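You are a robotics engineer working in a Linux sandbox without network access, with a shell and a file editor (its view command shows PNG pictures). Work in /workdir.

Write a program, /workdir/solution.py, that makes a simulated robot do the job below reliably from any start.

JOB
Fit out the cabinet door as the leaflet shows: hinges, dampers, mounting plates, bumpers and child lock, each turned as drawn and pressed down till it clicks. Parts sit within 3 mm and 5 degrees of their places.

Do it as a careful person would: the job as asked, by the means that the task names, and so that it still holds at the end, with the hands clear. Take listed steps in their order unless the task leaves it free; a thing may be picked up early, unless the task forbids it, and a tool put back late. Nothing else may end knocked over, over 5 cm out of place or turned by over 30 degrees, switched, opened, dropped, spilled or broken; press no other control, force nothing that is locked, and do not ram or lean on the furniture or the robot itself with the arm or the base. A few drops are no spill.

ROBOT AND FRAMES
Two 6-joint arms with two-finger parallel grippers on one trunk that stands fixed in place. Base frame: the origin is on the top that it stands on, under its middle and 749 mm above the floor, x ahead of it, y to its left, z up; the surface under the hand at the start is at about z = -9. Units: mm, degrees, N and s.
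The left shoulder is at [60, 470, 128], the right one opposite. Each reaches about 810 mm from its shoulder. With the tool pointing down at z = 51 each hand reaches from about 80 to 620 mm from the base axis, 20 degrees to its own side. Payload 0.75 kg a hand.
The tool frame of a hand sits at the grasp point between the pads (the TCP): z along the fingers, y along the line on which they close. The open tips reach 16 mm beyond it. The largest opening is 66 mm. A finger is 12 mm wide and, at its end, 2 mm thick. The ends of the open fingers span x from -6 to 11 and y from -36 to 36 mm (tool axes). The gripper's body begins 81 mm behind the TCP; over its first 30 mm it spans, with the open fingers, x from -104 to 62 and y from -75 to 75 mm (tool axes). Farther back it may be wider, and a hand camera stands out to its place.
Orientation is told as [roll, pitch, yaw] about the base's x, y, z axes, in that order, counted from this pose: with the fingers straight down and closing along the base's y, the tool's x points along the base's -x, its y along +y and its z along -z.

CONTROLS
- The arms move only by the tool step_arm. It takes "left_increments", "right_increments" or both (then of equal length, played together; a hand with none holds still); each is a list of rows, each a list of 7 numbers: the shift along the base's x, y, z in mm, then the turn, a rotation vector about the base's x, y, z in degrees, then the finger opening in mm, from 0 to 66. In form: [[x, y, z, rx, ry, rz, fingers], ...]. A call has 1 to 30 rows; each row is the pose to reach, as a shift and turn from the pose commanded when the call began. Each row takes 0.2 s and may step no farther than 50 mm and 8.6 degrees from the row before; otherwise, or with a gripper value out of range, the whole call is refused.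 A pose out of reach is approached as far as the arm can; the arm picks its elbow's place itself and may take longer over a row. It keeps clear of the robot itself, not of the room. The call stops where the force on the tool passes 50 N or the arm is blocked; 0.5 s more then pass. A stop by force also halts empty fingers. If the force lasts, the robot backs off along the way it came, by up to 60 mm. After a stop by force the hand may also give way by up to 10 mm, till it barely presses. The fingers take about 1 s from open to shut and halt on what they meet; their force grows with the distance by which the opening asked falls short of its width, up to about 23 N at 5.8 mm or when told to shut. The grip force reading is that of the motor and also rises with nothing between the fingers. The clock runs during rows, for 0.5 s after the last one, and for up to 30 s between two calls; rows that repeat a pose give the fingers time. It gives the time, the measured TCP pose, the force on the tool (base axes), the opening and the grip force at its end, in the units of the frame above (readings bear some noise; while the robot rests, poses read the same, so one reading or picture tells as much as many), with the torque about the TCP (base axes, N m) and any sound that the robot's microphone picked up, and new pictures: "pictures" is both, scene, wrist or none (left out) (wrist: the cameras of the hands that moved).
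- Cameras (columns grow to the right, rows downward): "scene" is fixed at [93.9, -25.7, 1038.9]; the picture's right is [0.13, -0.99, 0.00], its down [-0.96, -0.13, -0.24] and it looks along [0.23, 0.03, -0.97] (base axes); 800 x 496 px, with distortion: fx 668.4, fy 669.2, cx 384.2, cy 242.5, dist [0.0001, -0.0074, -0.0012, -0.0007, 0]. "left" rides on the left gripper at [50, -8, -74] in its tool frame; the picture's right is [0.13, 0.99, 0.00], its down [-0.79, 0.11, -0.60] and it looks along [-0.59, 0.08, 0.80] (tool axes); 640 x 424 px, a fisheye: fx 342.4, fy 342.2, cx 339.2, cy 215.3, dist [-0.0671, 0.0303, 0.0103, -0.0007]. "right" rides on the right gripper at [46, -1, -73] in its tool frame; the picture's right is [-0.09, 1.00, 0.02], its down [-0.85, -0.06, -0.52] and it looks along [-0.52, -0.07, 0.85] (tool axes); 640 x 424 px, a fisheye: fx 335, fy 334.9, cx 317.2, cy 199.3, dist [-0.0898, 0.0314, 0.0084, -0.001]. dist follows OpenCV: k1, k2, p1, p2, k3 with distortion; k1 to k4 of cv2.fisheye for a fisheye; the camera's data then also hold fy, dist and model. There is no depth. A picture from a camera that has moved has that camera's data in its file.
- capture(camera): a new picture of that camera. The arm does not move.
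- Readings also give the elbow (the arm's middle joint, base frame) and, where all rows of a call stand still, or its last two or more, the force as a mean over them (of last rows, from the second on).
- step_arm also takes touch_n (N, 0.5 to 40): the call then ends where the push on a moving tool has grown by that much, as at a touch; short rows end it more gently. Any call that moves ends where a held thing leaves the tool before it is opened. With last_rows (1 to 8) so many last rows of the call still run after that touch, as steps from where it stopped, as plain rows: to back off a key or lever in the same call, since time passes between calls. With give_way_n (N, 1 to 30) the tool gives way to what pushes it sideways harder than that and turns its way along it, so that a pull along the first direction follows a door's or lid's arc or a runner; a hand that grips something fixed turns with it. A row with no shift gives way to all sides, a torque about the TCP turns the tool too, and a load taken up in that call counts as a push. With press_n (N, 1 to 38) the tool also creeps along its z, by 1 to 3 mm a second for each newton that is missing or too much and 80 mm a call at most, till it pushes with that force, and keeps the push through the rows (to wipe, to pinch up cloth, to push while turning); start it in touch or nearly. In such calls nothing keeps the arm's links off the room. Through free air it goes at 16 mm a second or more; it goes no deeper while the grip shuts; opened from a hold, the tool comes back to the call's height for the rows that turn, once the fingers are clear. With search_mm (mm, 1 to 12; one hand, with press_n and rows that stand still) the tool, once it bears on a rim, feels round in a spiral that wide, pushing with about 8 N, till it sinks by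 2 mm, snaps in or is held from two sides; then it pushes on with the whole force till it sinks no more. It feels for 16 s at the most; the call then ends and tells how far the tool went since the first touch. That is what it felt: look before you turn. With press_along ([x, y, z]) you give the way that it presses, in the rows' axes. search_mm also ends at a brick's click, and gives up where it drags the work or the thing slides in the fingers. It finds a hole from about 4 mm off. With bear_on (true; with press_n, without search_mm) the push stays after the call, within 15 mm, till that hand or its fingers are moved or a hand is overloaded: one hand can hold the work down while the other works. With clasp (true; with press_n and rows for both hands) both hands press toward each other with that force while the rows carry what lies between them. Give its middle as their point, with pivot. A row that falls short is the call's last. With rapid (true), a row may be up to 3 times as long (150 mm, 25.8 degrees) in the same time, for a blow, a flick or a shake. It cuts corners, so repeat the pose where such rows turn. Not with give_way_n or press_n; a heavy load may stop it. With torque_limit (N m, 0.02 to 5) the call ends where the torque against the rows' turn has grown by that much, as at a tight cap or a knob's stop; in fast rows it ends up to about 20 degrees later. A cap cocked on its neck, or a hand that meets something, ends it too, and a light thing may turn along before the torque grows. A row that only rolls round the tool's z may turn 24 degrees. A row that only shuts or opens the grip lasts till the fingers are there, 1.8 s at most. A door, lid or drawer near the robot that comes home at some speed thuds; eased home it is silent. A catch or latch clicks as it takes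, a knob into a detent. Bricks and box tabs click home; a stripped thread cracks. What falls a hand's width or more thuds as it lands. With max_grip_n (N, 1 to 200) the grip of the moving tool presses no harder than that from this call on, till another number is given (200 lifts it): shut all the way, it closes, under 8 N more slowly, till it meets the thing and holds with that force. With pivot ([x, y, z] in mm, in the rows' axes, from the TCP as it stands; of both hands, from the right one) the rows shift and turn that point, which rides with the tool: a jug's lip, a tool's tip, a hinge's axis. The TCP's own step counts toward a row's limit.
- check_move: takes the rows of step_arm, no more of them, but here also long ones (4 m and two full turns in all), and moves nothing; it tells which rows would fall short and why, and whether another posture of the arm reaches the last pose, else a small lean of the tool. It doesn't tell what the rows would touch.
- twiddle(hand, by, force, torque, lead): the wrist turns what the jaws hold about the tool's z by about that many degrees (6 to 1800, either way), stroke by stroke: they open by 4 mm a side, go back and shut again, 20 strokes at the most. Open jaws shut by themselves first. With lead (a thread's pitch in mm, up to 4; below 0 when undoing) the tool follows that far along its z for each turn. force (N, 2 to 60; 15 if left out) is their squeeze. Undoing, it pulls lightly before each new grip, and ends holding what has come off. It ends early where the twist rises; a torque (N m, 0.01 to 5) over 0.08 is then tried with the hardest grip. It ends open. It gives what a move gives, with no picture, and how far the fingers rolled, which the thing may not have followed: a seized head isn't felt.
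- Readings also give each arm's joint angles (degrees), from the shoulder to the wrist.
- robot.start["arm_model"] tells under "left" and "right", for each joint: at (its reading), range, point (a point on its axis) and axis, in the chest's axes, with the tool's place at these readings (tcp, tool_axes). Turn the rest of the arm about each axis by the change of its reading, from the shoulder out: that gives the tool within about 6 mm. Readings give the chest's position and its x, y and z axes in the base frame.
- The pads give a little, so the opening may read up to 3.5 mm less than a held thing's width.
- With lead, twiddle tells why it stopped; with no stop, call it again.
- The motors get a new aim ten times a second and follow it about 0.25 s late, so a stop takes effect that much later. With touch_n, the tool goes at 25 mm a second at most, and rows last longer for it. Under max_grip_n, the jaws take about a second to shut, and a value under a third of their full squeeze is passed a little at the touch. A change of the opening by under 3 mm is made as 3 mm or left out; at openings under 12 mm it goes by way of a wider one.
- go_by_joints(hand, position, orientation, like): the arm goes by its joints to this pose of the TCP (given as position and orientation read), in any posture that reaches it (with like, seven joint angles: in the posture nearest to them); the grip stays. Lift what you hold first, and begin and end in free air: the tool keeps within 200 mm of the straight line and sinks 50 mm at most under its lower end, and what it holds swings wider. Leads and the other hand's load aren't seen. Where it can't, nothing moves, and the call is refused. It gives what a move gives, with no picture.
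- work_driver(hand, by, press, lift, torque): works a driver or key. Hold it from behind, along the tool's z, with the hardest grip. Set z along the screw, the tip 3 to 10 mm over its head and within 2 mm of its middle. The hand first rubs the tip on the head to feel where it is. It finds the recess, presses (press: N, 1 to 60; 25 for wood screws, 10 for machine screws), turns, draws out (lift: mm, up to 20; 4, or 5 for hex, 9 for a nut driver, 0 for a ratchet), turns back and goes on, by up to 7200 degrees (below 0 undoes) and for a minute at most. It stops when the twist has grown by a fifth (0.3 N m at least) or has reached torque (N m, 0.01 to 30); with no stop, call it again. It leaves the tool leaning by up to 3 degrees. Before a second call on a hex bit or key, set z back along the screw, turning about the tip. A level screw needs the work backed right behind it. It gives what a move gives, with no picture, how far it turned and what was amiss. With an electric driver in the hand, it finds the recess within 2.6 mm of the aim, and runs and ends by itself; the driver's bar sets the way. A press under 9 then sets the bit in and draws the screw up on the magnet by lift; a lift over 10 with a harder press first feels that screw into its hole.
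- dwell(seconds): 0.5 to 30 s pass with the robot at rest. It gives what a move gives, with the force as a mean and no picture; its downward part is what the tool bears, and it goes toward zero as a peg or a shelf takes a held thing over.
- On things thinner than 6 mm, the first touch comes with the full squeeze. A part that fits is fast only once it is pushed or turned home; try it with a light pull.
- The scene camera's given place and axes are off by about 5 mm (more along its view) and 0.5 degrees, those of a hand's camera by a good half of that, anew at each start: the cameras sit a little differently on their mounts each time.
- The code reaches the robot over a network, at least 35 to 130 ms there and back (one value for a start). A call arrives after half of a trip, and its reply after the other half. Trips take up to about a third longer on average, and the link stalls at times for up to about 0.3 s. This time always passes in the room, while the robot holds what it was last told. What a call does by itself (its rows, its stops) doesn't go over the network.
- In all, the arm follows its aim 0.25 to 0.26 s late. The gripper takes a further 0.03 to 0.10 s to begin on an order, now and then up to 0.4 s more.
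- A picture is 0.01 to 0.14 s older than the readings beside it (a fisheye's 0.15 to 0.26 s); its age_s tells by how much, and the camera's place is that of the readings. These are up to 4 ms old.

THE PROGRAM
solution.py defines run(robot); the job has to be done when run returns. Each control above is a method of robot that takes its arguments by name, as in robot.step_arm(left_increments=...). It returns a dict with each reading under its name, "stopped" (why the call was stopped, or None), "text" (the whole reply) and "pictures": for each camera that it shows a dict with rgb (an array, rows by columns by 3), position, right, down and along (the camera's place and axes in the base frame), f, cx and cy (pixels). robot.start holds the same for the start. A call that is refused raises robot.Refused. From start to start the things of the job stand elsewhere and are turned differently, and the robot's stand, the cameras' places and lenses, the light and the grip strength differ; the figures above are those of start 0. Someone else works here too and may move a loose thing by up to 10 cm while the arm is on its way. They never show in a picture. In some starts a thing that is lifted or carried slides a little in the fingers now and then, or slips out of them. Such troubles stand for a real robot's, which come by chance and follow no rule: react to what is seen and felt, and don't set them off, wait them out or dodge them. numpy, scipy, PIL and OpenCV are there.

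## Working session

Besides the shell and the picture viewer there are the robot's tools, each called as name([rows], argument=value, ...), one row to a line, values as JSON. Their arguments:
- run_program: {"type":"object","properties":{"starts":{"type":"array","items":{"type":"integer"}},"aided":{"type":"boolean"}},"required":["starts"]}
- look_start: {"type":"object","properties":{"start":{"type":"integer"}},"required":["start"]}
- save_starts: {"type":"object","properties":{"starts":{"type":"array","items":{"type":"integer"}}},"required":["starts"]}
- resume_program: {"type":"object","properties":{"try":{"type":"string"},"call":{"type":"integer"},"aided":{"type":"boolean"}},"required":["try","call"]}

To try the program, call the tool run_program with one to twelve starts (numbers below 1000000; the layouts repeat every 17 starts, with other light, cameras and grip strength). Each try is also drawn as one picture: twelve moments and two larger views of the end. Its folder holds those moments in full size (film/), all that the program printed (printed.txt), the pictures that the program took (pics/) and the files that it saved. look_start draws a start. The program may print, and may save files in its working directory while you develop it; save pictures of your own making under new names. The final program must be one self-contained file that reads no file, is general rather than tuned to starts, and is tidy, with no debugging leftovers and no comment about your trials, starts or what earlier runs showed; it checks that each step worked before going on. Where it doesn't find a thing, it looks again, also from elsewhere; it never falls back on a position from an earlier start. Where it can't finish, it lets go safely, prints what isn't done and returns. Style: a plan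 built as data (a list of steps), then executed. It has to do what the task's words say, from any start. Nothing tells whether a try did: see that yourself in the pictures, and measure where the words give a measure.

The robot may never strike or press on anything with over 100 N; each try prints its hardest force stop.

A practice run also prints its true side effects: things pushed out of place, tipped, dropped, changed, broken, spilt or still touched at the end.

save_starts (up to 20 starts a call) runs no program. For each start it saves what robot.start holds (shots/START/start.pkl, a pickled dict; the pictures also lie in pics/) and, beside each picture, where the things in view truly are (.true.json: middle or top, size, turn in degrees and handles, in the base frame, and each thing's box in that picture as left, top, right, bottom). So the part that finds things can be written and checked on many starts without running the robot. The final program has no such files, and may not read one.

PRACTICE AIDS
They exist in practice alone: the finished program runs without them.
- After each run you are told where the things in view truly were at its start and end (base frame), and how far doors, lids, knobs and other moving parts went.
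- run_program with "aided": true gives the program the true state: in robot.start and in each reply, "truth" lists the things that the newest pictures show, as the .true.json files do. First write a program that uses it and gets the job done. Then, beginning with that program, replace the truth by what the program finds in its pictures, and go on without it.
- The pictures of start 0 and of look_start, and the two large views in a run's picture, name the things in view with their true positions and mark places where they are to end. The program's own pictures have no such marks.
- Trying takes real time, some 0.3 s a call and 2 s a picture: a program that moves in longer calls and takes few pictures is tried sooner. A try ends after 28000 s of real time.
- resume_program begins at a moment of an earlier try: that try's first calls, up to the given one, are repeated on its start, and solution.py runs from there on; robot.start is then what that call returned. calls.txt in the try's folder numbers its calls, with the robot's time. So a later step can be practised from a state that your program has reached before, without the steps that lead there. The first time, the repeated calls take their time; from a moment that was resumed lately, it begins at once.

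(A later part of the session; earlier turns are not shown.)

View /workdir/runs/024_start170/film.png

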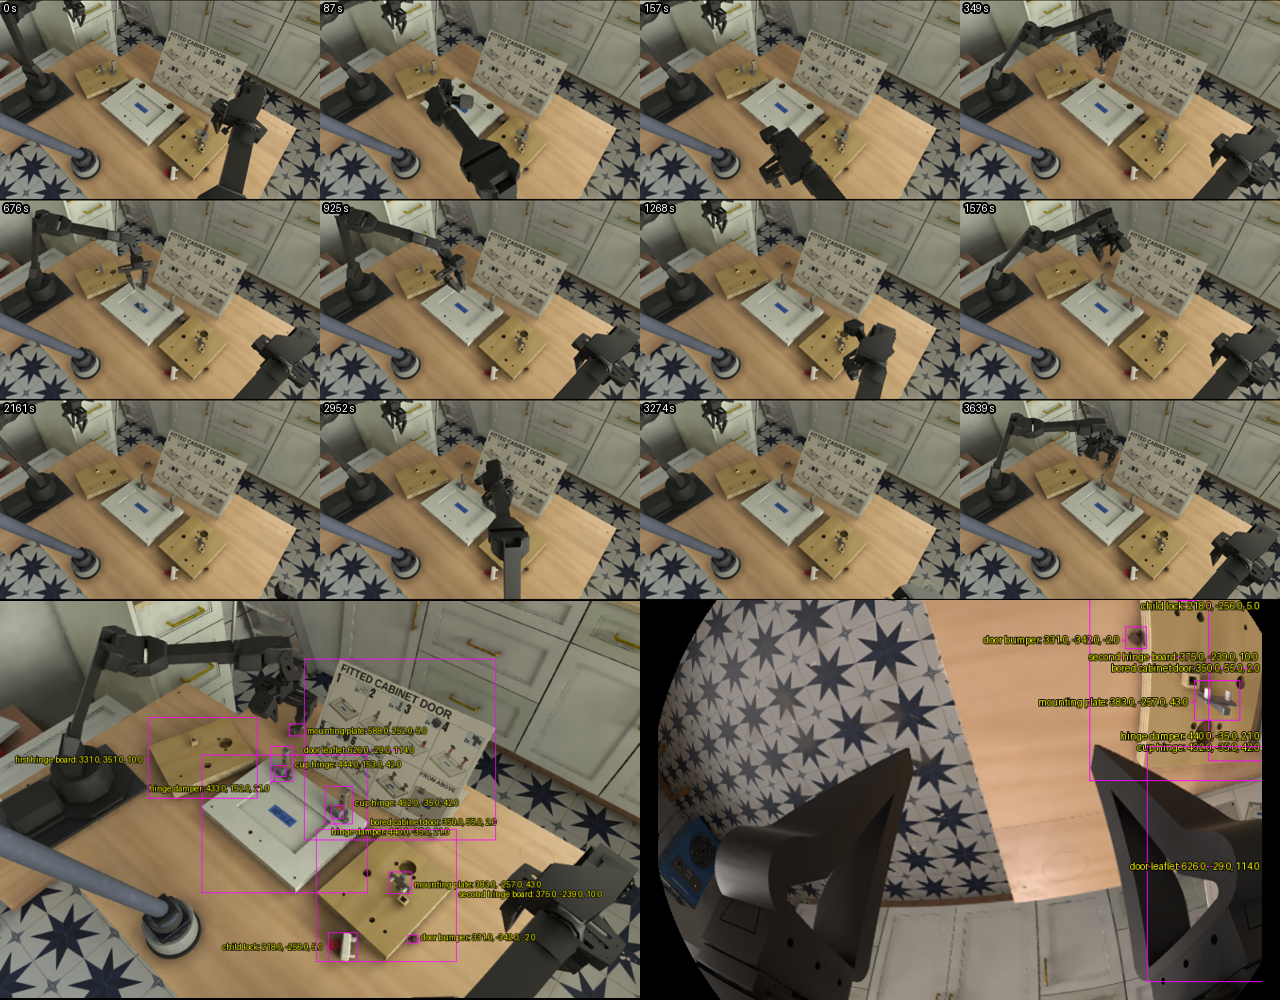

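```bash
cd /workdir && ./lg 024_start171 1,\$ 230 | awk '/fit the first bumper/,0' | head -70
```

```text
1500 1006 ===== fit the first bumper 
1520 1019 examine [414 -105 0.] bumper 4 1 0.66/28/33 up [0 1 -0.] off [0 0.4 0.1 -0.6 -0.9 -1.4] 
1520 1019 plan R13 (414,-104)up+0+1+0 t11v o7 c0.3 > (135,56)up+0+1+0 t9v o7 c0.5 | L13 t39v o7 c1.7 > SEAT t50^ o7 c2.7 
1532 1025 pick 0.74/12 [-0.3 0 0 0 0 0.1] 
1539 1032 at [0.5 1.4 0.9 -0.3 0 0 ] [-6.1 -5.1 2.3] 
1541 1033 shut [0.6 1.4 1.3 -0.3 0 0 ] [-6.2 -5.2 0.5] gap 11.2/13.0 
1544 1036 load hidden 22 22 
1544 1036 release R12 > (261,-163)up+0+1+0 t9v o7 c0.4 | R13 t49v o7 c2.6 > SEAT t40^ o7 c1.7 
1550 1039 load hidden 22 22 
1555 1043 load hidden 22 22 
1561 1050 down [0.5 0 0 ] [-1.8 -2.8 14 ] clicks 0 
1584 1066 examine [263 -164 23.] bumper 4 1 0.72/36/38 up [-0.1 1 0 ] off [-7.2 -0.1 0.7 0.5 2 -3.9] 
1584 1066 plan R13 (256,-167)up+0+1+0 t51v o7 c4.2 > SEAT t40^ o7 c1.7 
1608 1074 pick 0.75/11 [0.1 -0.2 0 0 0 0.3] 
1616 1081 at [0.1 -0.1 -0.7 0 0.1 -0.1] [1.6 -0.2 3.1] 
1618 1082 shut [0.2 -0.7 0.5 0.2 0.1 0 ] [3.8 1.4 3.2] gap 11.2/13.0 
1622 1086 load hidden 21 21 
1622 1086 release R12 > SEAT t40^ o7 c1.9 
1630 1089 load hidden 21 21 
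1633 1092 load hidden 21 21 
1643 1102 gauge [2 -1.5 -6.1] sight -0.98 [2.5 5.6 9 ] 
1646 1106 load 0.59/6 gap 11.7 {still 0.59/6}
1654 1113 tap [0 0.] [-0.6 0.2 -0.7] [-0.4 0 -0.2] [-2.1 -1.9 8.5] {<heard: snap>}
1665 1120 tap [0.5 -0.2] [0.3 -1.5 -0.9] [0 0.2 0 ] [-7.2 -12.9 6.2] 
1674 1127 tap [0.5 0 ] [0.1 0.3 -0.5] [-0.3 0.1 -0.1] [-8.7 -13.3 5 ] 
1682 1134 tap [0.8 -0.2] [0.4 -0.1 -0.1] [-0.2 -0.1 0 ] [-1.7 -4.2 4.4] 
1690 1141 tap [-0.8 -0.8] [-1.2 0.4 0.1] [-0.4 0.4 0.1] [2.7 4.9 6 ] 
1698 1148 tap [-0.8 -1 ] [0 -0.1 0.2] [-0.4 -0.1 0 ] [3.3 4.6 4.7] 
1708 1155 tap [-1 -1.] [-1.7 0 0.6] [-0.5 -0.1 0.2] [-0.4 -2.5 3.5] 
1716 1162 tap [0.5 1.2] [-0.4 1.9 0.9] [-0.2 0 -0.3] [-7.1 -9.7 4.8] 
1723 1168 tap [1.2 0.5] [1.1 1.7 1.4] [-0.4 0 -0.1] [2.2 2.8 1.5] 
1729 1174 tap [-0.8 -1 ] [-0.6 0.4 1.7] [-0.3 -0.1 0 ] [1.8 4 3.7] 
1737 1180 tap [1.5 0 ] [0.4 1.9 2 ] [-0.3 -0.2 0.1] [-1.1 3.6 3.3] 
1744 1186 tap [1.5 0 ] [1.2 2.5 2.4] [-0.7 0.1 0.2] [3.3 7.5 5 ] 
1745 1187 TROUBLE the bumper does not go in 
1746 1189 load 0.61/6 [5.2 0.3 -6.9 0.1 -6.4 -0.7] gap 11.6 {still 0.31/0}
1746 1189 TROUBLE the bumper has slid in the fingers 
1748 1191 load hidden 20 20 
1748 1191 release R12 > SEAT t33^ o7 c2.1 
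1752 1192 TROUBLE the right arm stopped: stopped in row 5 (right hand): the held thing left the tool; the commanded pose is now the measured one 
1755 1193 TROUBLE the right arm stopped: it does not get where it should {m32}
1757 1194 TROUBLE the right arm stopped: it does not get where it should {m50}
1760 1195 TROUBLE the right arm stopped: it does not get where it should {m31}
1762 1196 TROUBLE the right arm stopped: it does not get where it should {m40}
1765 1197 TROUBLE the right arm stopped: it does not get where it should {m32}
```

View /workdir/runs/024_start171/film.png

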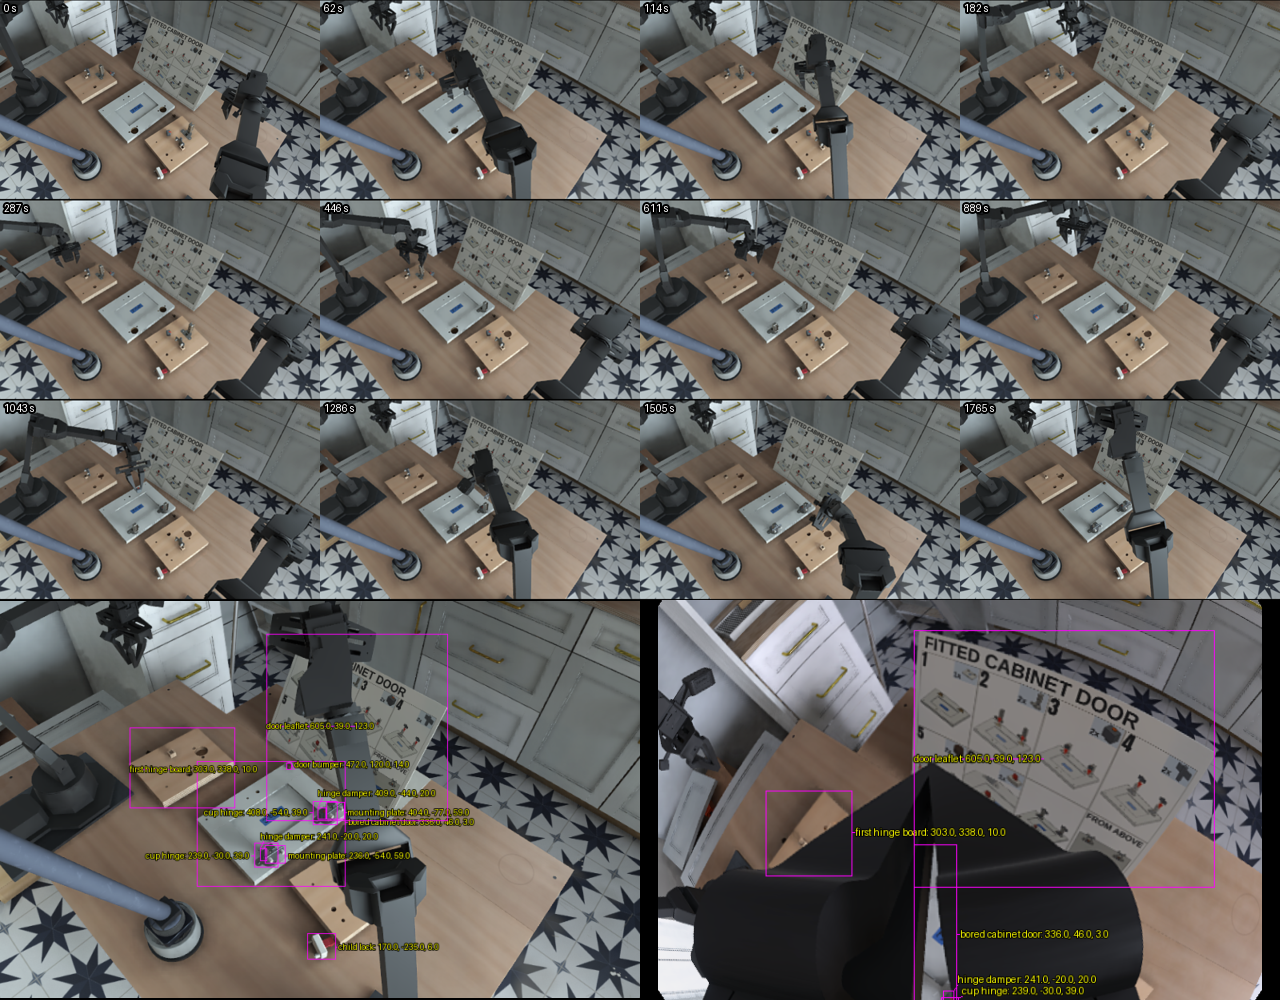

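```bash
cd /workdir && sed -n '1189,1200p' runs/024_start171/calls.txt | cut -c1-700
```

```text
1189 1746.9 s capture
1190 1748.2 s dwell
1191 1748.2 s capture
1192 1752.5 s step_arm
1193 1755.1 s step_arm
1194 1757.7 s step_arm
1195 1760.4 s step_arm
1196 1762.8 s step_arm
1197 1765.2 s step_arm
```

```bash
cd /workdir && ./lg 024_start178 1,\$ 200 | awk '/fit the second bumper/,0' | head -50; echo; ./lg 024_start178 1,\$ 200 | grep -B8 -A22 "plate is not where"
```

```text
1836 1197 ===== fit the second bumper 
1863 1211 examine [347 -176 15.] bumper 4 1 0.58/10/11 up [-0.2 0.8 0.6] off [-0.1 0.1 0 1.1 1.2 -0.8] 
1863 1211 plan R~14 (345,-177)up+0+1+1 t0 o7 c2.6 > (305,-213)up+0+1+0 t37^ o7 c3.2 | R15 t49v o7 c2.1 > SEAT t40^ o7 c1.1 
1901 1217 pick 0.56/6 [-0.1 0.1 0 -0.1 0.1 0 ] 
1909 1224 at [0.2 0.1 -0.4 0.1 0 0 ] [0.7 0.2 2.4] 
1910 1225 shut [-1.1 0.6 -3.6 0.3 -0.4 0.1] [0.5 -1.4 9.8] gap 0.0/14.1 
1913 1227 TROUBLE the fingers missed the bumper 
1933 1239 examine [346 -177 15.] bumper 4 1 0.54/8/10 up [0 1 0.2] off [-0.2 1.1 0.7 24.4 6.1 14.8] 
1933 1239 plan R~10 (345,-177)up+0+1+0 t0 o7 c2.0 > (305,-213)up+0+1+0 t9 o7 c2.1 | R15 t49v o7 c2.0 > SEAT t40^ o7 c1.1 
1967 1246 pick 0.49/4 [-0.2 0.1 0 0 0 0.4] 
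1975 1253 at [0.3 -0.7 -1.6 0 0.2 0.1] [1.1 1.5 3.1] 
1976 1254 shut [0.5 -1.4 -1.2 0.4 0.1 0.3] [-0.2 0.3 7.9] gap 0.0/10.1 
1980 1256 TROUBLE the fingers missed the bumper 
2138 1370 examine [272 -346 -1.] bumper 4 2 0.45/3/3 up [0 1 0.] 
2156 1382 examine [342 -258 24.] bumper 4 2 0.38/2/2 up [0.2 1 0 ] 
2184 1396 examine [400 369 24.] bumper 4 2 0.00/0/0 up [0 0 1.] 
2209 1410 examine [260 -320 -1.] bumper 4 2 0.00/0/0 up [0 0 1.] 
2231 1424 examine [620 -574 -1.] bumper 4 2 0.00/0/0 up [0 0 1.] 
2265 1440 examine [478 2 21.] bumper 4 2 0.00/0/0 up [0 0 1.] 
2297 1455 examine [466 -142 -1.] bumper 4 2 0.00/0/0 up [0 0 1.] 
2322 1469 examine [270 -6 21.] bumper 4 2 0.00/0/0 up [0 0 1.] 
2322 1469 lacking ['bumper'] 
2477 1583 examine [414 -237 24.] bumper 4 2 0.00/0/0 up [0 0 1.] 
2508 1599 examine [182 572 -1.] bumper 4 2 0.00/0/0 up [0 0 1.] 
2537 1615 examine [38 54 -1.] bumper 4 2 0.00/0/0 up [0 0 1.] 
2565 1630 examine [192 -576 -1.] bumper 4 2 0.00/0/0 up [0 0 1.] 
2591 1644 examine [326 315 24.] bumper 4 2 0.31/0/1 up [-0.1 0.8 0.6] 
2622 1659 examine [336 -572 -1.] bumper 4 2 0.00/0/0 up [0 0 1.] 
2640 1672 examine [262 -578 -1.] bumper 4 2 0.00/0/0 up [0 0 1.] 
2671 1687 examine [182 374 -1.] bumper 4 2 0.00/0/0 up [0 0 1.] 
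2671 1687 lacking ['bumper'] 
2809 1790 examine [286 -322 -1.] bumper 4 2 0.00/0/0 up [0 0 1.] 
2834 1803 examine [300 -2 21.] bumper 4 2 0.00/0/0 up [0 0 1.] 
2858 1816 examine [242 -572 -1.] bumper 4 2 0.00/0/0 up [0 0 1.] 
2889 1831 examine [230 196 -1.] bumper 4 2 0.00/0/0 up [0 0 1.] 
2919 1846 examine [216 -580 -1.] bumper 4 2 0.00/0/0 up [0 0 1.] 
2947 1861 examine [182 506 -1.] bumper 4 2 0.00/0/0 up [0 0 1.] 
2978 1877 examine [210 -564 -1.] bumper 4 2 0.00/0/0 up [0 0 1.] 
2997 1889 examine [426 -578 -1.] bumper 4 2 0.00/0/0 up [0 0 1.] 
2997 1889 lacking ['bumper'] 
2997 1889 TROUBLE no bumper is to be seen 
3159 2005 examine [548 -570 -1.] bumper 4 2 0.00/0/0 up [0 0 1.] 
3185 2019 examine [392 -134 -1.] bumper 4 2 0.00/0/0 up [0 0 1.] 
3216 2033 examine [530 200 -1.] bumper 4 2 0.00/0/0 up [0 0 1.] 
3239 2047 examine [354 14 16.] bumper 4 2 0.00/0/0 up [0 0 1.] 
3259 2060 examine [396 198 -1.] bumper 4 2 0.00/0/0 up [0 0 1.] 
3279 2073 examine [376 16 16.] bumper 4 2 0.00/0/0 up [0 0 1.] 
3301 2087 examine [416 16 16.] bumper 4 2 0.00/0/0 up [0 0 1.] 
3321 2100 examine [400 369 24.] bumper 4 2 0.00/0/0 up [0 0 1.] 
3321 2100 lacking ['bumper'] 

1159 724 shut [0.4 -0.9 0.3 0.1 -0.2 0 ] [5.5 6.3 -0.6] gap 7.4/7.8 
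1162 727 load 0.66/19 [-0.7 0.1 0.4 -1.5 -0.4 -1 ] gap 7.4 {still 0.52/10}
1162 727 release R8 > SEAT t19^ o7 c0.6 
1170 730 load 0.64/18 [0.1 -0.1 0 1.1 0.6 1.3] gap 7.3 
1177 737 gauge [-0.3 -0.5 0.6] sight -1.00 [10.9 12.9 2.6] 
1185 745 tap [0 0.] [0.9 -1.9 -1.5] [-0.3 0.1 -0.2] [7.7 11.4 2.5] 
1201 760 down [0.4 -2 -0.2] [-4.4 -1.9 11.9] clicks 0 {3:44.7(-0.3,0.4) 3:40.6(1.0,2.4) 7:40.6(0.6,1.9) 7:33.4(2.1,5.0) 7:31.0(0.9,3.0) 7:29.0(0.7,2.3) 7:27.3(0.8,1.7) 7:26.1(0.8,1.5) 7:25.0(0.7,0.8) 
1224 777 examine [477 -58 66.] plate 4 2 0.00/0/0 up [0 0 1.] off [0 6.8 27.5 -1.1 -0.6 -179.9] 
1224 777 TROUBLE the plate is not where it was 
1342 868 lacking [] 
1372 881 examine [501 -155 3.] plate 4 1 0.55/96/134 up [0 1 0.] off [0.6 0.9 -0.2 0.5 0.1 0.5] 
1372 881 plan R11 (501,-182)up+0+1+0 t0 o7 c0.9 > (160,-106)up+0+1+0 t0 o7 c1.1 | R53 t39v o7 c2.3 > SEAT t49^ o7 c2.5 
1380 887 pick 0.57/35 [0.2 0.2 0 0.2 0 0.1] 
1387 894 at [-0.9 -0.4 -0.1 0.1 -0.2 -0.2] [1.1 1.4 2.9] 
1389 895 shut [-1.5 -0.9 1.5 0.3 -0.2 0.3] [-7.3 -4.6 1.5] gap 10.5/11.3 
1392 898 load 0.60/49 [0.9 0 -0.3 0.3 -0.5 -0.5] gap 10.5 {still 0.38/6}
1392 898 release R12 > (160,-106)up+0+1+0 t0 o7 c2.3 | R53 t39v o7 c2.3 > SEAT t49^ o7 c2.5 
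1405 902 load 0.62/52 [0 -0.2 0 0.1 0 0.4] gap 10.5 
1409 905 load 0.61/51 [0 0.1 -0.7 -0.5 -0.7 -0.2] gap 10.5 
1416 913 down [0.3 1 -1.1] [-0.4 -0.3 13.8] clicks 0 
1450 931 examine [355 404 46.] plate 4 1 0.51/64/99 up [0 0 1.] off [-0.1 -0.1 0.1 0.2 0.4 -0.3] 
1450 931 plan L11 (361,402)up+0+0+1 t40^ o7 c1.2 > SEAT t40^ o7 c1.3 
1462 938 pick 0.56/20 [0.3 -0.2 0 -0.2 -0.6 -0.2] 
1470 945 at [-0.3 0.3 -0.7 0 -0.4 -0.2] [9.4 -2.8 -1.4] 
1471 946 shut [0.4 0.4 -0.8 0 -0.2 -0.2] [3.9 -1.7 0 ] gap 10.7/11.3 
1474 949 load 0.60/19 gap 10.7 {still 0.60/19}
1474 949 release L12 > SEAT t39^ o7 c1.3 
1483 952 load 0.70/26 gap 10.7 
1490 959 gauge [-0.1 -0.9 0.3] sight -0.99 [13.3 -11.8 1.8] 
1498 967 tap [0 0.] [-0.7 0.3 -6.3] [-0.1 0 -0.1] [15.4 -13 1 ] 
1508 976 down [-0.4 0 1.8] [6.1 -4.6 5.7] clicks 0 {0:34.1(0.4,-0.3) 0:29.7(0.3,-0.3) 0:26.7(0.1,-0.0) 0:24.4(0.2,-0.1) 0:21.9(0.3,-0.1) 0:15.8(0.3,0.0) 0:11.0(0.4,0.4) 0:6.2(0.3,0.2) 0:1.8(0.1,1.3)}
```

```bash
cd /workdir && ./lg 024_start180 1,\$ 110 | grep "examine.*bumper\|lacking\|TROUBLE\|=====" | awk '{printf "%s | ", $0; if (NR%2==0) print ""}' | sed 's/examine//g; s/bumper//g; s/up \[[^]]*\]//g'
```

```text
 0 0 ===== find the door and its parts  |  273 169  [370 -282 6.]  4 1 0.66/33/38   | 
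 305 184  [234 408 6.]  4 2 0.31/-2/4   |  335 199  [246 -258 29.]  4 2 0.58/3/5   | 
 357 211  [580 -552 6.]  4 2 0.00/0/0   |  388 225  [394 240 6.]  4 2 0.00/0/0   | 
 419 241  [192 -562 6.]  4 2 0.00/0/0   |  439 253  [180 -242 29.]  4 2 0.00/0/0   | 
 469 269  [624 356 6.]  4 2 0.00/0/0   |  469 269 lacking ['']  | 
 469 269 ===== fit the first hinge  |  623 374  [278 364 29.]  4 2 0.42/2/4   | 
 650 389  [267 -71 26.]  4 2 0.00/0/0   |  683 405  [240 410 6.]  4 2 0.31/-3/3   | 
 718 422  [214 -564 6.]  4 2 0.00/0/0   |  742 436  [230 -64 21.]  4 2 0.00/0/0   | 
 765 449  [454 -580 6.]  4 2 0.00/0/0   |  785 463  [310 -570 6.]  4 2 0.00/0/0   | 
 816 479  [306 160 6.]  4 2 0.00/0/0   |  816 479 lacking ['']  | 
 943 568 ===== fit the second hinge  | 1075 661 ===== fit the first damper  | 
1307 808 ===== fit the second damper  | 1546 957 ===== fit the first mounting plate  | 
1671 1051 ===== fit the second mounting plate  | 1802 1142 ===== fit the first   | 
1952 1249  [244 -258 29.]  4 2 0.42/2/4   | 1976 1263  [580 -552 6.]  4 2 0.00/0/0   | 
2007 1279  [370 400 6.]  4 2 0.00/0/0   | 2036 1294  [584 -582 6.]  4 2 0.00/0/0   | 
2064 1309  [208 170 6.]  4 2 0.00/0/0   | 2085 1321  [490 494 6.]  4 2 0.00/0/0   | 
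2104 1333  [274 265 29.]  4 2 0.00/0/0   | 2122 1345  [343 310 29.]  4 2 0.00/0/0   | 
2122 1345 lacking ['']  | 2122 1345 TROUBLE no  is to be seen  | 
2271 1453  [268 -566 6.]  4 2 0.00/0/0   | 2288 1465  [230 -576 6.]  4 2 0.00/0/0   | 
2310 1478  [247 -183 29.]  4 2 0.00/0/0   | 2338 1492  [126 182 6.]  4 2 0.00/0/0   | 
2365 1507  [312 -232 29.]  4 2 0.00/0/0   | 2398 1523  [296 120 26.]  4 2 0.00/0/0   | 
2433 1540  [132 -52 21.]  4 2 0.00/0/0   | 2454 1553  [342 -142 6.]  4 2 0.00/0/0   | 
2454 1553 lacking ['']  | 2454 1553 TROUBLE no  is to be seen  | 
2599 1656  [636 -480 6.]  4 2 0.00/0/0   | 2629 1670  [276 162 6.]  4 2 0.00/0/0   | 
2661 1686  [282 -570 6.]  4 2 0.00/0/0   | 2687 1700  [78 348 6.]  4 2 0.00/0/0   | 
2720 1716  [214 -566 6.]  4 2 0.00/0/0   | 2740 1728  [246 -258 29.]  4 2 0.00/0/0   | 
2769 1743  [624 354 6.]  4 2 0.00/0/0   | 2797 1758  [458 -578 6.]  4 2 0.00/0/0   | 
2797 1758 lacking ['']  | 2797 1758 TROUBLE no  is to be seen  | 
2959 1870  [196 408 6.]  4 2 0.00/0/0   | 2982 1880  [6 348 6.]  2 2 0.00/0/0   | 
3017 1896  [320 -142 6.]  4 2 0.00/0/0   | 3038 1908  [246 -566 6.]  4 2 0.00/0/0   | 
3067 1923  [343 310 29.]  4 2 0.00/0/0   | 3097 1939  [312 -232 29.]  4 2 0.00/0/0   | 
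3130 1955  [236 408 6.]  4 2 0.37/2/9   | 3130 1955 lacking []  | 
3150 1967  [237 410 7.]  4 2 0.36/1/9  off [0.2 0.3 -0.1 1.2 -1.5 0.4]  | 3230 2010  [348 2 12.]  4 1 0.64/27/34  off [11.1 -4.8 -2 0.8 0.6 0.2]  | 
3315 2061  [350 4 5.]  4 1 0.62/26/34  off [-7.5 2 -0.8 0.9 1.1 2.7]  | 3473 2174  [113 162 22.]  4 1 0.73/28/31  off [0.8 1.6 -0.3 0.1 0.9 -2 ]  | 
3489 2189 ===== fit the second   | 3515 2203  [370 -284 7.]  4 1 0.64/30/32  off [-0.1 0 0 0 0.2 -3.4]  | 
3585 2250  [351 -3 7.]  4 1 0.65/30/36  off [-7.7 -0.1 0.5 1.4 0.9 -1.3]  | 
```

```bash
cd /workdir && cat src/30_models.py; cat dev/kk.py
```

```text
# ---------------------------------------------------------------- the things, in mm at nominal size

DOOR_TOP, BOARD_TOP = 21.0, 24.0
CUP_BORES = [(-90.0, 92.5), (90.0, 92.5)]
BUMPER_BORES = [(-132.0, -98.0), (132.0, -98.0)]
LOCK_BORE = (0.0, -85.0)


def bores(holes, height):
    return [(circle((x, y, height), r, count=32 if r > 6 else 16), Z, "hole") for x, y, r in holes]


def hinge_holes(x, y):
    return [(x, y, 17.3), (x - 22.5, y - 9.5, 3.7), (x + 22.5, y - 9.5, 3.7)]


def lock_holes(x, y):
    return [(x - 16, y, 4.8), (x + 16, y, 2.7)]


def door_model():
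    """Origin on the table under its middle; the hinges sit along +y."""
    solids = [box((-150, 150), (-115, 115), (2, 16), "white")]
    for side in (-1, 1):
        solids += [box((-150, 150), (side * 58, side * 115), (16, DOOR_TOP), "white"),
                   box((side * 93.1, side * 150), (-58, 58), (16, DOOR_TOP), "white")]
    holes = lock_holes(*LOCK_BORE) + [(x, y, 2.4) for x, y in BUMPER_BORES]
    holes += [hole for centre in CUP_BORES for hole in hinge_holes(*centre)]
    return solids, bores(holes, DOOR_TOP) + [(rectangle((-35, 35), (-14, 10), 16), Z, "blue")]


def board_model(side):
    """A board with places for the parts; the left one is the right one's mirror image, without the lock's."""
    solids = [box((-90, 90), (-110, 110), (2, BOARD_TOP), "wood"),
              box((side * 33, side * 51), (-12.3, 2.5), (BOARD_TOP, 36), "wood")]
    holes = [(side * -50, -5, 8.8), (side * -50, -75, 3.2), *hinge_holes(0, 65)] + lock_holes(40, -75) * (side > 0)
    return solids, bores(holes, BOARD_TOP) + [(rectangle((side * 36, side * 48), (-9.3, -0.5), 36), Z, "hole")]


def hinge_model():
    """Origin under the flange, on the cup's axis; the arm's channel faces +y."""
    wing = [circle((x, y, z), 7, count=16) for x in (-24, 24) for y in (-11.9, -6.9) for z in (0, 2)]
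    solids = [rod((0, 0, 0), (0, 0, -11), 17.2, "steel", chamfer=1.2),
              rod((0, 0, 0), (0, 0, 2), 18.3, "steel"),
              Solid(np.vstack(wing), "steel"),
              box((-6.8, 6.8), (3.2, 13.2), (2, 10.8), "grey"),
              box((-8.9, 8.9), (3.0, 16.6), (10.8, 64.6), "steel", 0.8),
              box((-8.9, 8.9), (16.6, 22.3), (17, 21.7), "steel", 0.5)]
    marks = [(rectangle((-6.4, 6.4), (-14.3, -3.5), 2), Z, "hole")]
    marks += [(circle((0, 3, z), 3.2, -Y, 16), -Y, "steel") for z in (34.7, 53.1)]
    for side in (-1, 1):
        solids += [rod((side * 22.5, -9.5, 0), (side * 22.5, -9.5, -10.2), 3.7, "steel", chamfer=0.8),
                   box((side * 6.1, side * 8.9), (16.6, 22.3), (21.7, 66), "steel", 0.5)]
        marks.append((circle((side * 22.5, -9.5, 2.5), 3.7, Z, 16), Z, "steel"))
    return solids, marks


def damper_model():
    """Origin under the middle of the body; the plunger points along +y."""
    solids = [box((-11.9, 11.9), (-8.95, 8.95), (0, 19.2), "grey", chamfer=2.5),
              box((-6, 6), (-2.9, 6.9), (-7.4, 0), "grey", 0.6),
              rod((0, 8.95, 13.4), (0, 12.5, 13.4), 3.9, "orange", 0.5)]
    return solids, [(rectangle((-4.1, 4.1), (0.85, 8.15), 19.3), Z, "orange")]


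def plate_model():
    """Origin under the stem; the dowels point along +y."""
    solids = [box((-5.35, 5.35), (-3.7, 3.7), (0, 52), "steel", 0.7),
              box((-24.8, 24.8), (3.7, 6.3), (22.2, 42.2), "steel", 0.7)]
    solids += [rod((x, 6.3, 32.2), (x, 16.6, 32.2), 4, "white", chamfer=0.8) for x in (-16, 16)]
    return solids, []


def bumper_model():
    """Origin under the head."""
    return [rod((0, 0, 0), (0, 0, 9), 6.9, "brown", chamfer=0.8),
            rod((0, 0, 0), (0, 0, -8), 2.45, "brown", chamfer=0.9)], []


def lock_model():
    """Origin under the middle of the body; the hook points along -y."""
    hook = [(x, y, z) for x in (-7.8, 7.8) for y, z in ((1.9, 30), (-10.7, 30), (-2.1, 40), (1.9, 40))]
    return [box((-23, 23), (-13, 13), (0, 16), "white", chamfer=2.6),
            rod((-16, 0, 0), (-16, 0, -10), 4.7, "white", chamfer=0.9),
            rod((16, 0, 0), (16, 0, -10), 2.7, "white", chamfer=0.9),
            box((-7.8, 7.8), (-2.1, 1.9), (16, 30), "red"), Solid(hook, "red")], []


ROBOT_COLUMNS = [(0, 0, 115, 60), (0, 0, 900, 25), (60, 470, 170, 78), (60, -470, 170, 78), (60, 470, 9, 98), (60, -470, 9, 98)]
TIP = np.array([3.4, 0.2, 15.85])       # the middle between the fingertips, in the tool frame
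FINGER_SECTIONS = [(15.85, -1.57, 8.42, -0.05, 1.7), (-42, -22.4, 19.8, 5.76, 27.5),
                   (-51, -26, 28, 6.6, 31.5), (-66, -28, 30, 8, 34)]


def finger_pair(gap, sections):
    """A stretch of both fingers in the tool frame; a section is z, two x and two distances from the opening."""
    return [Solid([(x, 0.2 + side * (gap / 2 + y), z) for z, x0, x1, y0, y1 in sections
                   for x in (x0, x1) for y in (y0, y1)], "black") for side in (-1, 1)]


def fingers(gap):
    return finger_pair(gap, FINGER_SECTIONS[:2])


def finger_roots(gap):
    return finger_pair(gap, FINGER_SECTIONS[1:])


@functools.cache
def hand_cloud(gap):
    """Points all over the hand in the tool frame, each with the radius that it stands for."""
    rows = []
    for z in (15.85, 13, 10, 7, 4, 0, -4, -8, -13, -18, -24, -30, -36, -42, -51, -58, -66):
        x0, x1, y0, y1 = (np.interp(z, *np.array(FINGER_SECTIONS)[::-1, [0, i]].T) for i in range(1, 5))
        rows += [(x, 0.2 + side * (gap / 2 + y), z, max(0, -z / 20))
                 for side in (-1, 1) for x in np.linspace(x0, x1, 5) for y in (y0, y1)]
    blocks = [((-30, 24), (-70, 70), (-86, -106)), ((50, 62), (-14, 14), (-78, -100)),
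              ((-102, -40), (-16, 16), (-99, -135)), ((-30, 30), (-30, 30), (-120, -230)),
              ((-24, 24), (gap / 2 + 10, gap / 2 + 34), (-74, -74)), ((-24, 24), (-gap / 2 - 10, -gap / 2 - 34), (-74, -74))]
    for block in blocks:
        axes = [np.linspace(a, b, 1 + int(np.ceil(abs(b - a) / 18))) for a, b in block]
        rows += [(*p, 11) for p in itertools.product(*axes) if any(v in ends for v, ends in zip(p, block))]
    return np.array(rows)


SEATS = {
    "hinge": [(x, y, DOOR_TOP) for x, y in CUP_BORES],
    "damper": [(x, y - 10.9, DOOR_TOP + 2) for x, y in CUP_BORES],
    "plate": [(x, y + 20.6, DOOR_TOP + 21.7) for x, y in CUP_BORES],
    "bumper": [(x, y, DOOR_TOP) for x, y in BUMPER_BORES],
    "lock": [(*LOCK_BORE, DOOR_TOP)],
}
HOLDERS = {
    ("left board", "plate"): [pose(turn(Z, yaw), (-42, -4.9, BOARD_TOP)) for yaw in (0, 180)],
    ("right board", "plate"): [pose(turn(Z, yaw), (42, -4.9, BOARD_TOP)) for yaw in (0, 180)],
    ("right board", "lock"): [pose(None, (40, -75, BOARD_TOP))],
}
COUNTS = {"hinge": 2, "plate": 2, "lock": 1, "damper": 2, "bumper": 2}
BOARDS = ("left board", "right board")
MODELS = {"door": door_model, "left board": lambda: board_model(-1), "right board": lambda: board_model(1),
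          "hinge": hinge_model, "damper": damper_model, "plate": plate_model, "bumper": bumper_model, "lock": lock_model}


@functools.cache
def nominal_shape(kind):
    return Shape(*MODELS[kind](), spacing={"hinge": 1.5, "plate": 1.5, "lock": 1.5, "damper": 1, "bumper": 1}.get(kind, 3))


from lib import *
class Fake: pass
def kload(f):
    D=pickle.load(open(f,'rb')); r=Fake(); r.start=D['start']; w=World(r); world_restore(w,D['world'])
    V=[]
    for d in D['views']:
        v=w.posed(View({**d,'rgb':cv2.imdecode(d['png'],1)},d['side'],d['joints'],d['gap'])); V.append(v)
    return D,w,V
def kf(run,n): return glob.glob('/workdir/runs/%s/k%04d_*.pkl'%(run,n))[0]
def kshow(run,ns,n=330,cols=4):
    ims=[]
    for i in ns:
        D,w,V=kload(kf(run,i)); sh=w.shapes[D['kind']]
        for v in V:
            items=[(sh,D['pose'])]+([(sh,D['before'])] if 'before' in D else [])
            im=overlay(v,items,n,half=None if 'spot' not in D else max(45,sh.radius*2.2)); cv2.putText(im,str(i),(3,14),0,.5,(255,0,0)); ims.append(im)
    sheet(ims,cols)
if __name__=='__main__': kshow(sys.argv[1],[int(a) for a in sys.argv[2:]])
```

```bash
cd /workdir && cat src/40_vision.py
```

```text
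# ---------------------------------------------------------------- pictures

class View:
    """A fisheye picture with the camera's pose; screens are (shape, pose, margin) that block the sight."""

    def __init__(self, picture, side, joints, gap):
        self.side, self.joints, self.gap = side, joints, gap
        self.tool, self.camera, self.screens = np.eye(4), np.eye(4), []
        self.rgb = np.asarray(picture["rgb"])
        self.focal = np.array([picture["f"], picture["fy"]])
        self.middle = np.array([picture["cx"], picture["cy"]])
        self.distortion = np.r_[np.asarray(picture["dist"], float)[3::-1], 1]
        self.smooth = cv2.GaussianBlur(self.rgb.astype(np.float32), (0, 0), 0.7)
        self.grain = 0.3 + 1.5 * np.median(abs(self.rgb - self.smooth))
        self.field = self._lit_field()

    def _lit_field(self):
        """The pixels inside the lens's image circle."""
        _, labels = cv2.connectedComponents((self.smooth.max(2) < 12).astype(np.uint8))
        corners = labels[[0, 0, -1, -1], [0, -1, 0, -1]]
        dark = np.isin(labels, corners[corners > 0]).astype(np.uint8)
        return cv2.dilate(dark, np.ones((21, 21), np.uint8)) == 0

    def varied(self, **changes):
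        other = copy.copy(self)
        vars(other).update(changes)
        return other

    @property
    def eye(self):
        return self.camera[:3, 3]

    def project(self, points):
        local = (points - self.eye) @ self.camera[:3, :3]
        radius = np.maximum(np.hypot(local[..., 0], local[..., 1]), 1e-9)
        theta = np.minimum(np.arctan2(radius, local[..., 2]), 1.6)
        bent = theta * np.polyval(self.distortion, theta ** 2)
        return self.middle + self.focal * local[..., :2] * (bent / radius)[..., None]

    def rays(self, pixels):
        flat = (np.asarray(pixels, float) - self.middle) / self.focal
        bent = theta = np.maximum(np.linalg.norm(flat, axis=-1, keepdims=True), 1e-9)
        for _ in range(8):
            theta = bent / np.polyval(self.distortion, theta ** 2)
        return np.concatenate([flat / bent * np.sin(theta), np.cos(theta)], -1) @ self.camera[:3, :3].T

    def on_plane(self, pixels, height):
        rays = self.rays(pixels)
        return self.eye + rays * (height - self.eye[2]) / np.minimum(rays[..., 2:], -1e-3)

    def sees(self, points, border=4):
        """Which points lie in the picture and behind no screen."""
        pixels = self.project(points).round().astype(int)
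        size = np.array(self.field.shape[::-1])
        seen = ((pixels >= border) & (pixels < size - border)).all(1)
        seen[seen] = self.field[pixels[seen, 1], pixels[seen, 0]]
        for shape, T, margin in self.screens:
            back = inverse(T)
            seen[seen] = ~shape.hides(apply(back, points[seen]), apply(back, self.eye), margin)
        return seen

    def colours(self, pixels):
        """Colours at a two-dimensional array of pixel positions."""
        return cv2.remap(self.smooth, pixels.astype(np.float32), None, cv2.INTER_LINEAR,
                         borderMode=cv2.BORDER_REPLICATE)


class Trace:
    """The visible edges of a shape in one view, and the picture's edges beside them."""

    def __init__(self, shape, T, view, reach):
        self.view = view
        index, points, contour = shape.outline(apply(inverse(T), view.eye))
        seen = view.sees(apply(T, points))
        self.index, self.points, self.contour = index[seen], points[seen], contour[seen]
        self.pixels = view.project(apply(T, self.points))
        along = view.project(apply(T, self.points + 0.1 * shape.tangents[self.index])) - self.pixels
        span = np.linalg.norm(along, axis=1) * 10 * shape.lengths[self.index]
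        self.weights = np.minimum(span, 6) / 6 * np.where(self.contour | shape.flat[self.index], 1, 0.4)
        self.normals = unit(along)[:, ::-1] * (1, -1)
        if len(self.points) and reach:
            self._search(unit(along), int(reach))

    def _search(self, along, reach):
        """Finds the strongest edges on each sample's normal that run the way the model's does."""
        steps = np.arange(-reach - 2, reach + 3)
        line = self.pixels[:, None] + steps[:, None] * self.normals[:, None]
        before, centre, after = (self.view.colours(line + side * along[:, None]) for side in (-1.5, 0, 1.5))
        profile = (before + centre + after) / 3
        across = np.linalg.norm(profile[:, 2:] - profile[:, :-2], axis=2) / 2
        lengthwise = np.linalg.norm(after - before, axis=2)[:, 2:-2] / 3
        left, peak, right = across[:, :-2], across[:, 1:-1], across[:, 2:]
        floor = 0.025 * profile[:, 2:-2].mean(2) + 0.8 * self.view.grain
        strength = peak ** 2 / (peak ** 2 + floor ** 2 + 4 * lengthwise ** 2) * ((peak >= left) & (peak > right))
        place = steps[2:-2] + np.clip(0.5 * (right - left) / np.maximum(2 * peak - left - right, 1e-6), -0.5, 0.5)
        best = np.argsort(-strength, axis=1)[:, :4]
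        self.strengths = np.take_along_axis(strength, best, 1)
        self.places = np.take_along_axis(place, best, 1)

    def moved(self, T):
        """Pixels by which each sample has moved along its normal at another pose."""
        return ((self.view.project(apply(T, self.points)) - self.pixels) * self.normals).sum(1)

    def match(self, moved, width):
        """Distance to each sample's best edge, and how well that edge agrees (0 to 1)."""
        errors = self.places - moved[:, None]
        merits = self.strengths / (1 + (errors / width) ** 2) ** 2
        rows, best = np.arange(len(errors)), merits.argmax(1)
        return errors[rows, best], merits[rows, best]

    def jacobian(self, T):
        """Motion of the samples for a nudge of the pose."""
        places = apply(T, self.points)
        slope = np.stack([((self.view.project(places + 0.05 * axis) - self.pixels) * self.normals).sum(1) / 0.05
                          for axis in T[:3, :3].T], 1)
        return np.c_[slope, np.cross(self.points, slope)]


@dataclass
class Fit:
    pose: np.ndarray
    score: float = 0.0        # share of the visible edges that the pictures confirm
    support: float = 0.0      # amount of confirmed edge
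    merit: float = 0.0        # the same, beyond what chance would give
    evidence: float = 0.0     # the same again, with faint edges counting as much as strong ones
    information: np.ndarray = field(default_factory=lambda: np.zeros((6, 6)))


def fit_shape(shape, T, views, prior, reaches=(10, 6, 3, 2), anchor=None):
    """Moves a shape until its edges lie on those of the pictures; prior ties it to anchor."""
    anchor = T if anchor is None else anchor
    for reach in reaches:
        traces = [t for t in (Trace(shape, T, view, reach) for view in views) if len(t.points)]
        if not traces:
            return Fit(T)
        slopes = np.vstack([trace.jacobian(T) for trace in traces])
        weights = np.concatenate([trace.weights for trace in traces])
        for width in np.maximum(reach * np.array([1.0, 0.8, 0.6, 0.5]), 1.5):
            errors, merits = np.hstack([trace.match(trace.moved(T), width) for trace in traces])
            weighted = slopes.T * (weights * merits / (0.4 * width) ** 2)
            information = weighted @ slopes
            T = nudged(T, np.linalg.solve(information + prior, weighted @ errors - prior @ offset_of(T, anchor)))
    merits = np.concatenate([trace.match(trace.moved(T), 2.0)[1] for trace in traces])
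    support, evidence = weights @ merits, weights @ np.minimum(2 * merits - 0.5, 0.5)
    return Fit(T, support / (weights.sum() + 1), support, support - 0.35 * weights.sum(), evidence, information)


def swung(shape, T, view, span=40):
    """The pose, swung about the camera by up to span pixels to where its edges agree best."""
    trace = Trace(shape, T, view, 1.4 * span)
    if not len(trace.points):
        return T
    shifts = np.array(list(itertools.product(range(-span, span + 1, 3), repeat=2)))
    best = max(shifts, key=lambda shift: trace.weights @ trace.match(trace.normals @ shift, 4.0)[1])
    middle = trace.pixels.mean(0)
    rotation = cv2.Rodrigues(np.cross(view.rays(middle), view.rays(middle + best)))[0]
    return pose(rotation, view.eye - rotation @ view.eye) @ T
```

```bash
cd /workdir && for s in 170 171 178 179 180 186 187 197; do echo "== $s"; grep -A1 -h " down .*:[23][0-9]\.[0-9]" runs/024_start$s/log.txt | grep -v "^--" | sed 's/{[dlr] [0-9][^}<:]*}//; s/  */ /g; s/examine \[[^]]*\] plate 4 . //' | cut -c1-420; done; cat dev/r5.py
```

```text
== 170
== 171
1318 876 down [ 1. -0.1 1.4] [2.3 2. 6. ] clicks 0 {0:33.9(-0.7,0.1) 0:30.8(-0.8,0.2) 0:27.0(-0.7,-0.0) 0:22.9(-0.8,0.4) 0:19.5(-0.8,0.1) 0:15.7(-0.8,0.3) 0:12.9(-0.6,0.2) 0:10.6(-0.7,0.5) 0:8.1(-0.3,0.3) 0:5.9(-0.3,0.5) 0:3.0(-0.3,0.5) 3:2.8(-0.3,0.5) 3:1.4(-0.3,0.8)}
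1341 893 0.53/50/67 up [0. 0. 1.] off [ 1. 1.4 -0.2 2.3 -0.7 0.3] 
1448 975 down [-0.3 0.8 1.4] [0.8 1.4 4.5] clicks 0 {0:29.3(-0.2,0.3) 0:22.6(-0.1,-0.0) 0:18.9(-0.1,1.0) 0:14.4(-0.1,0.5) 0:9.8(0.2,-0.3) 0:6.7(0.1,0.6) 0:4.8(-0.2,1.1) 0:2.3(0.1,0.4) 3:2.2(0.1,0.4) 7:1.4(0.3,0.1)}
1483 993 0.51/46/61 up [0. 0. 1.] off [ 0.4 1. -0.4 1.3 -0.4 -1.1] 
== 178
1201 760 down [ 0.4 -2. -0.2] [-4.4 -1.9 11.9] clicks 0 {3:44.7(-0.3,0.4) 3:40.6(1.0,2.4) 7:40.6(0.6,1.9) 7:33.4(2.1,5.0) 7:31.0(0.9,3.0) 7:29.0(0.7,2.3) 7:27.3(0.8,1.7) 7:26.1(0.8,1.5) 7:25.0(0.7,0.8) 7:20.8(0.6,1.2) 7:17.0(0.9,1.6) 7:12.8(1.0,1.7) 7:8.4(1.3,2.0) 7:5.8(1.0,1.9) 7:-0.2(0.0,2.2)}
1224 777 0.00/0/0 up [0. 0. 1.] off [ 0. 6.8 27.5 -1.1 -0.6 -179.9] 
1508 976 down [-0.4 0. 1.8] [ 6.1 -4.6 5.7] clicks 0 {0:34.1(0.4,-0.3) 0:29.7(0.3,-0.3) 0:26.7(0.1,-0.0) 0:24.4(0.2,-0.1) 0:21.9(0.3,-0.1) 0:15.8(0.3,0.0) 0:11.0(0.4,0.4) 0:6.2(0.3,0.2) 0:1.8(0.1,1.3)}
1536 992 0.54/62/86 up [0. 0. 1.] off [-0.1 -0. -0.9 0.7 -0.3 0.8] 
1649 1071 down [0.9 0.1 1.8] [1. 0.5 3.1] clicks 0 {0:38.2(0.3,0.7) 0:33.2(0.2,0.3) 0:28.5(0.1,0.5) 0:24.3(-0.1,0.3) 0:21.0(0.2,0.8) 0:17.6(0.3,0.8) 0:12.9(-0.9,1.2) 0:8.7(-0.7,0.8) 0:4.5(-0.7,0.6) 0:1.8(-0.7,0.8)}
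1669 1086 0.55/64/90 up [0. 0. 1.] off [ 0.5 0.7 -0.6 1.4 0. 0.3] 
== 179
1240 840 down [-0.7 0.1 1.7] [ 0.5 -0.8 2.8] clicks 0 {0:35.7(0.1,0.2) 0:31.3(0.0,0.4) 0:27.4(-0.4,0.3) 0:22.3(-0.4,0.1) 0:17.4(-0.3,0.5) 0:12.9(0.2,0.9) 0:8.1(-0.4,0.6) 0:3.4(-0.1,0.5) 0:1.7(0.0,0.4)}
1262 856 0.56/57/81 up [ 0. -0. 1.] off [ 0.9 0. -0.2 -0.5 -1.5 -0.2] 
1361 934 down [-0.3 0.3 1.7] [4. 4.6 4.7] clicks 0 {0:31.8(0.2,-0.1) 0:25.6(0.2,-0.1) 0:20.4(-0.1,-0.1) 0:16.5(-0.2,0.4) 0:11.8(-0.3,0.5) 0:7.6(-0.5,0.7) 0:3.7(-0.3,1.0) 0:1.7(-0.5,1.0)}
1384 951 0.53/52/78 up [ 0. -0. 1.] off [ 0.9 -1.5 0. -1.2 -1. -0.5] 
== 180
1629 1023 down [-0.4 0.7 1.2] [ 0.8 -1.7 5.5] clicks 0 {0:33.4(-0.4,1.5) 0:29.5(-0.3,1.4) 0:25.4(-0.4,1.2) 0:21.0(-0.2,0.4) 0:16.0(-0.3,0.5) 0:11.9(-0.0,0.4) 0:8.2(-0.2,0.2) 0:4.1(-0.2,0.4) 0:2.5(-0.2,-0.1) 3:2.5(-0.2,-0.1) 3:1.2(-0.2,-0.3)}
1650 1038 0.53/47/69 up [ 0. -0. 1.] off [ 0.4 0. 0.6 -0.4 -0.2 -0.4] 
1759 1114 down [-0.8 1.1 1.7] [0. 1.4 1.9] clicks 0 {0:31.8(-0.1,-0.2) 0:27.1(-0.4,0.4) 0:22.5(-0.6,0.6) 0:18.9(-0.4,0.6) 0:14.7(-0.3,0.8) 0:10.3(-0.3,0.9) 0:6.0(-0.5,0.9) 0:1.7(-0.5,0.3)}
1780 1129 0.55/56/76 up [-0. 0. 1.] off [0.7 0.2 0.1 0.1 0.1 0.5] 
== 186
1144 751 down [-0.6 -0. 1.9] [ 2.4 -5.7 5. ] clicks 0 {0:28.3(-0.2,0.4) 0:22.1(0.2,0.6) 0:15.8(0.3,0.8) 0:12.1(-0.3,0.9) 0:8.1(0.0,1.1) 0:4.5(-0.2,1.2) 0:1.9(0.3,1.2)}
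1177 770 0.54/53/75 up [-0. 0. 1.] off [-0.8 -0.1 -0.8 0.3 0.2 -0.1] 
1284 853 down [-0.2 1.1 1.5] [ 1.4 -2.6 6. ] clicks 0 {0:31.1(0.1,-0.6) 0:26.6(0.3,-0.3) 0:21.5(0.2,-0.7) 0:16.8(0.2,-0.5) 0:11.8(0.3,-0.2) 0:8.9(0.3,-0.5) 0:6.1(0.3,-0.5) 0:3.0(-0.2,-0.3) 3:2.9(-0.2,-0.3) 3:1.5(-0.2,-0.3)}
1305 868 0.54/55/79 up [-0. 0. 1.] off [ 0.1 1.1 0.1 1.1 0.1 -0.2] 
== 187
1025 705 down [-1.3 -0.1 1.9] [-0.5 1.2 3.1] clicks 0 {0:39.1(0.5,-0.0) 0:36.5(0.3,0.3) 0:33.3(0.3,0.1) 0:29.3(0.2,0.1) 0:25.6(-0.0,-0.4) 0:22.6(0.0,0.3) 0:19.4(-0.4,-0.0) 0:16.6(-0.4,0.3) 0:13.5(-0.5,0.2) 0:10.1(-0.5,0.3) 0:6.4(-0.3,0.7) 0:3.2(-0.3,0.5) 0:1.9(-0.2,0.1)}
1046 721 0.50/45/67 up [-0. -0. 1.] off [ 0.6 0.7 -0.4 -0.3 -0.4 -0. ] 
1164 800 down [-1.6 -0. 2.1] [2.6 2.3 6.5] clicks 0 {0:38.0(0.0,0.4) 0:34.6(0.0,0.7) 0:30.7(0.3,0.6) 0:25.6(0.2,0.2) 0:22.1(0.0,1.1) 0:17.6(0.3,0.4) 0:13.5(0.5,0.5) 0:5.5(0.1,-1.0) 0:2.1(0.0,-0.5)}
1186 817 0.56/59/79 up [ 0. -0. 1.] off [ 0.4 0.3 -0.4 -0.6 -0.1 0.3] 
== 197
1106 728 down [-1.1 0.9 1.5] [ 1.1 -2.3 3.7] clicks 0 {0:32.1(-0.0,0.2) 0:27.7(0.0,0.2) 0:23.3(-0.2,0.5) 0:19.4(-0.1,0.3) 0:15.2(-0.1,0.2) 0:10.3(-0.1,0.7) 0:6.6(-0.2,0.5) 0:2.4(-0.4,0.1) 3:1.5(-0.5,0.0)}
1127 743 0.53/44/69 up [0. 0. 1.] off [ 0.6 1. -0.3 0.3 -0.2 -0. ] 
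1433 969 down [0.2 0.7 4.1] [ 1.7 2.7 17.4] clicks 0 {0:32.1(0.5,0.2) 0:27.4(0.5,0.5) 0:22.3(0.4,0.4) 0:17.4(0.5,0.8) 0:12.7(0.2,0.5) 0:7.8(0.4,0.6) 0:4.2(0.5,0.7) 3:4.3(-0.4,1.0) 7:4.1(-0.5,1.3) 10:4.0(-0.6,1.3) 14:4.1(-0.6,1.4)}
1456 984 0.56/60/79 up [0. 0. 1.] off [ 1.4 -0.1 -2.8 0.1 -0.9 -0.9] 
from kk import *
NAMES={'plate':'mounting','hinge':'cup','damper':'damper','bumper':'bumper','lock':'lock'}
def truth_in(D,w,kind,near):
    td=[t for t in D['truth'] if 'bored' in t['name']]
    if not td: return None
    fix=w.door.pose@inverse(pose(turn(Z,td[0]['yaw']),td[0]['centre'][:2]+[td[0]['foot_top_z'][0]]))
    c=[(apply(fix,np.array(t['centre'])),t) for t in D['truth'] if NAMES[kind] in t['name']]
    return min(c,key=lambda x:np.linalg.norm(x[0]-near),default=None)
if __name__=='__main__':
    run=sys.argv[1]; ns=[int(a) for a in sys.argv[2:]]
    for n in ns:
        D,w,V=kload(kf(run,n)); c=apply(D['pose'],w.shapes[D['kind']].centre); t=truth_in(D,w,D['kind'],c)
        print(n,'fit in tool',apply(inverse(V[0].tool),c),t and ('true',apply(inverse(V[0].tool),t[0]),t[0]-c,t[1]['size'],t[1]['yaw'],round(heading(D['pose']),1)))
    kshow(run,ns,300,5)
```

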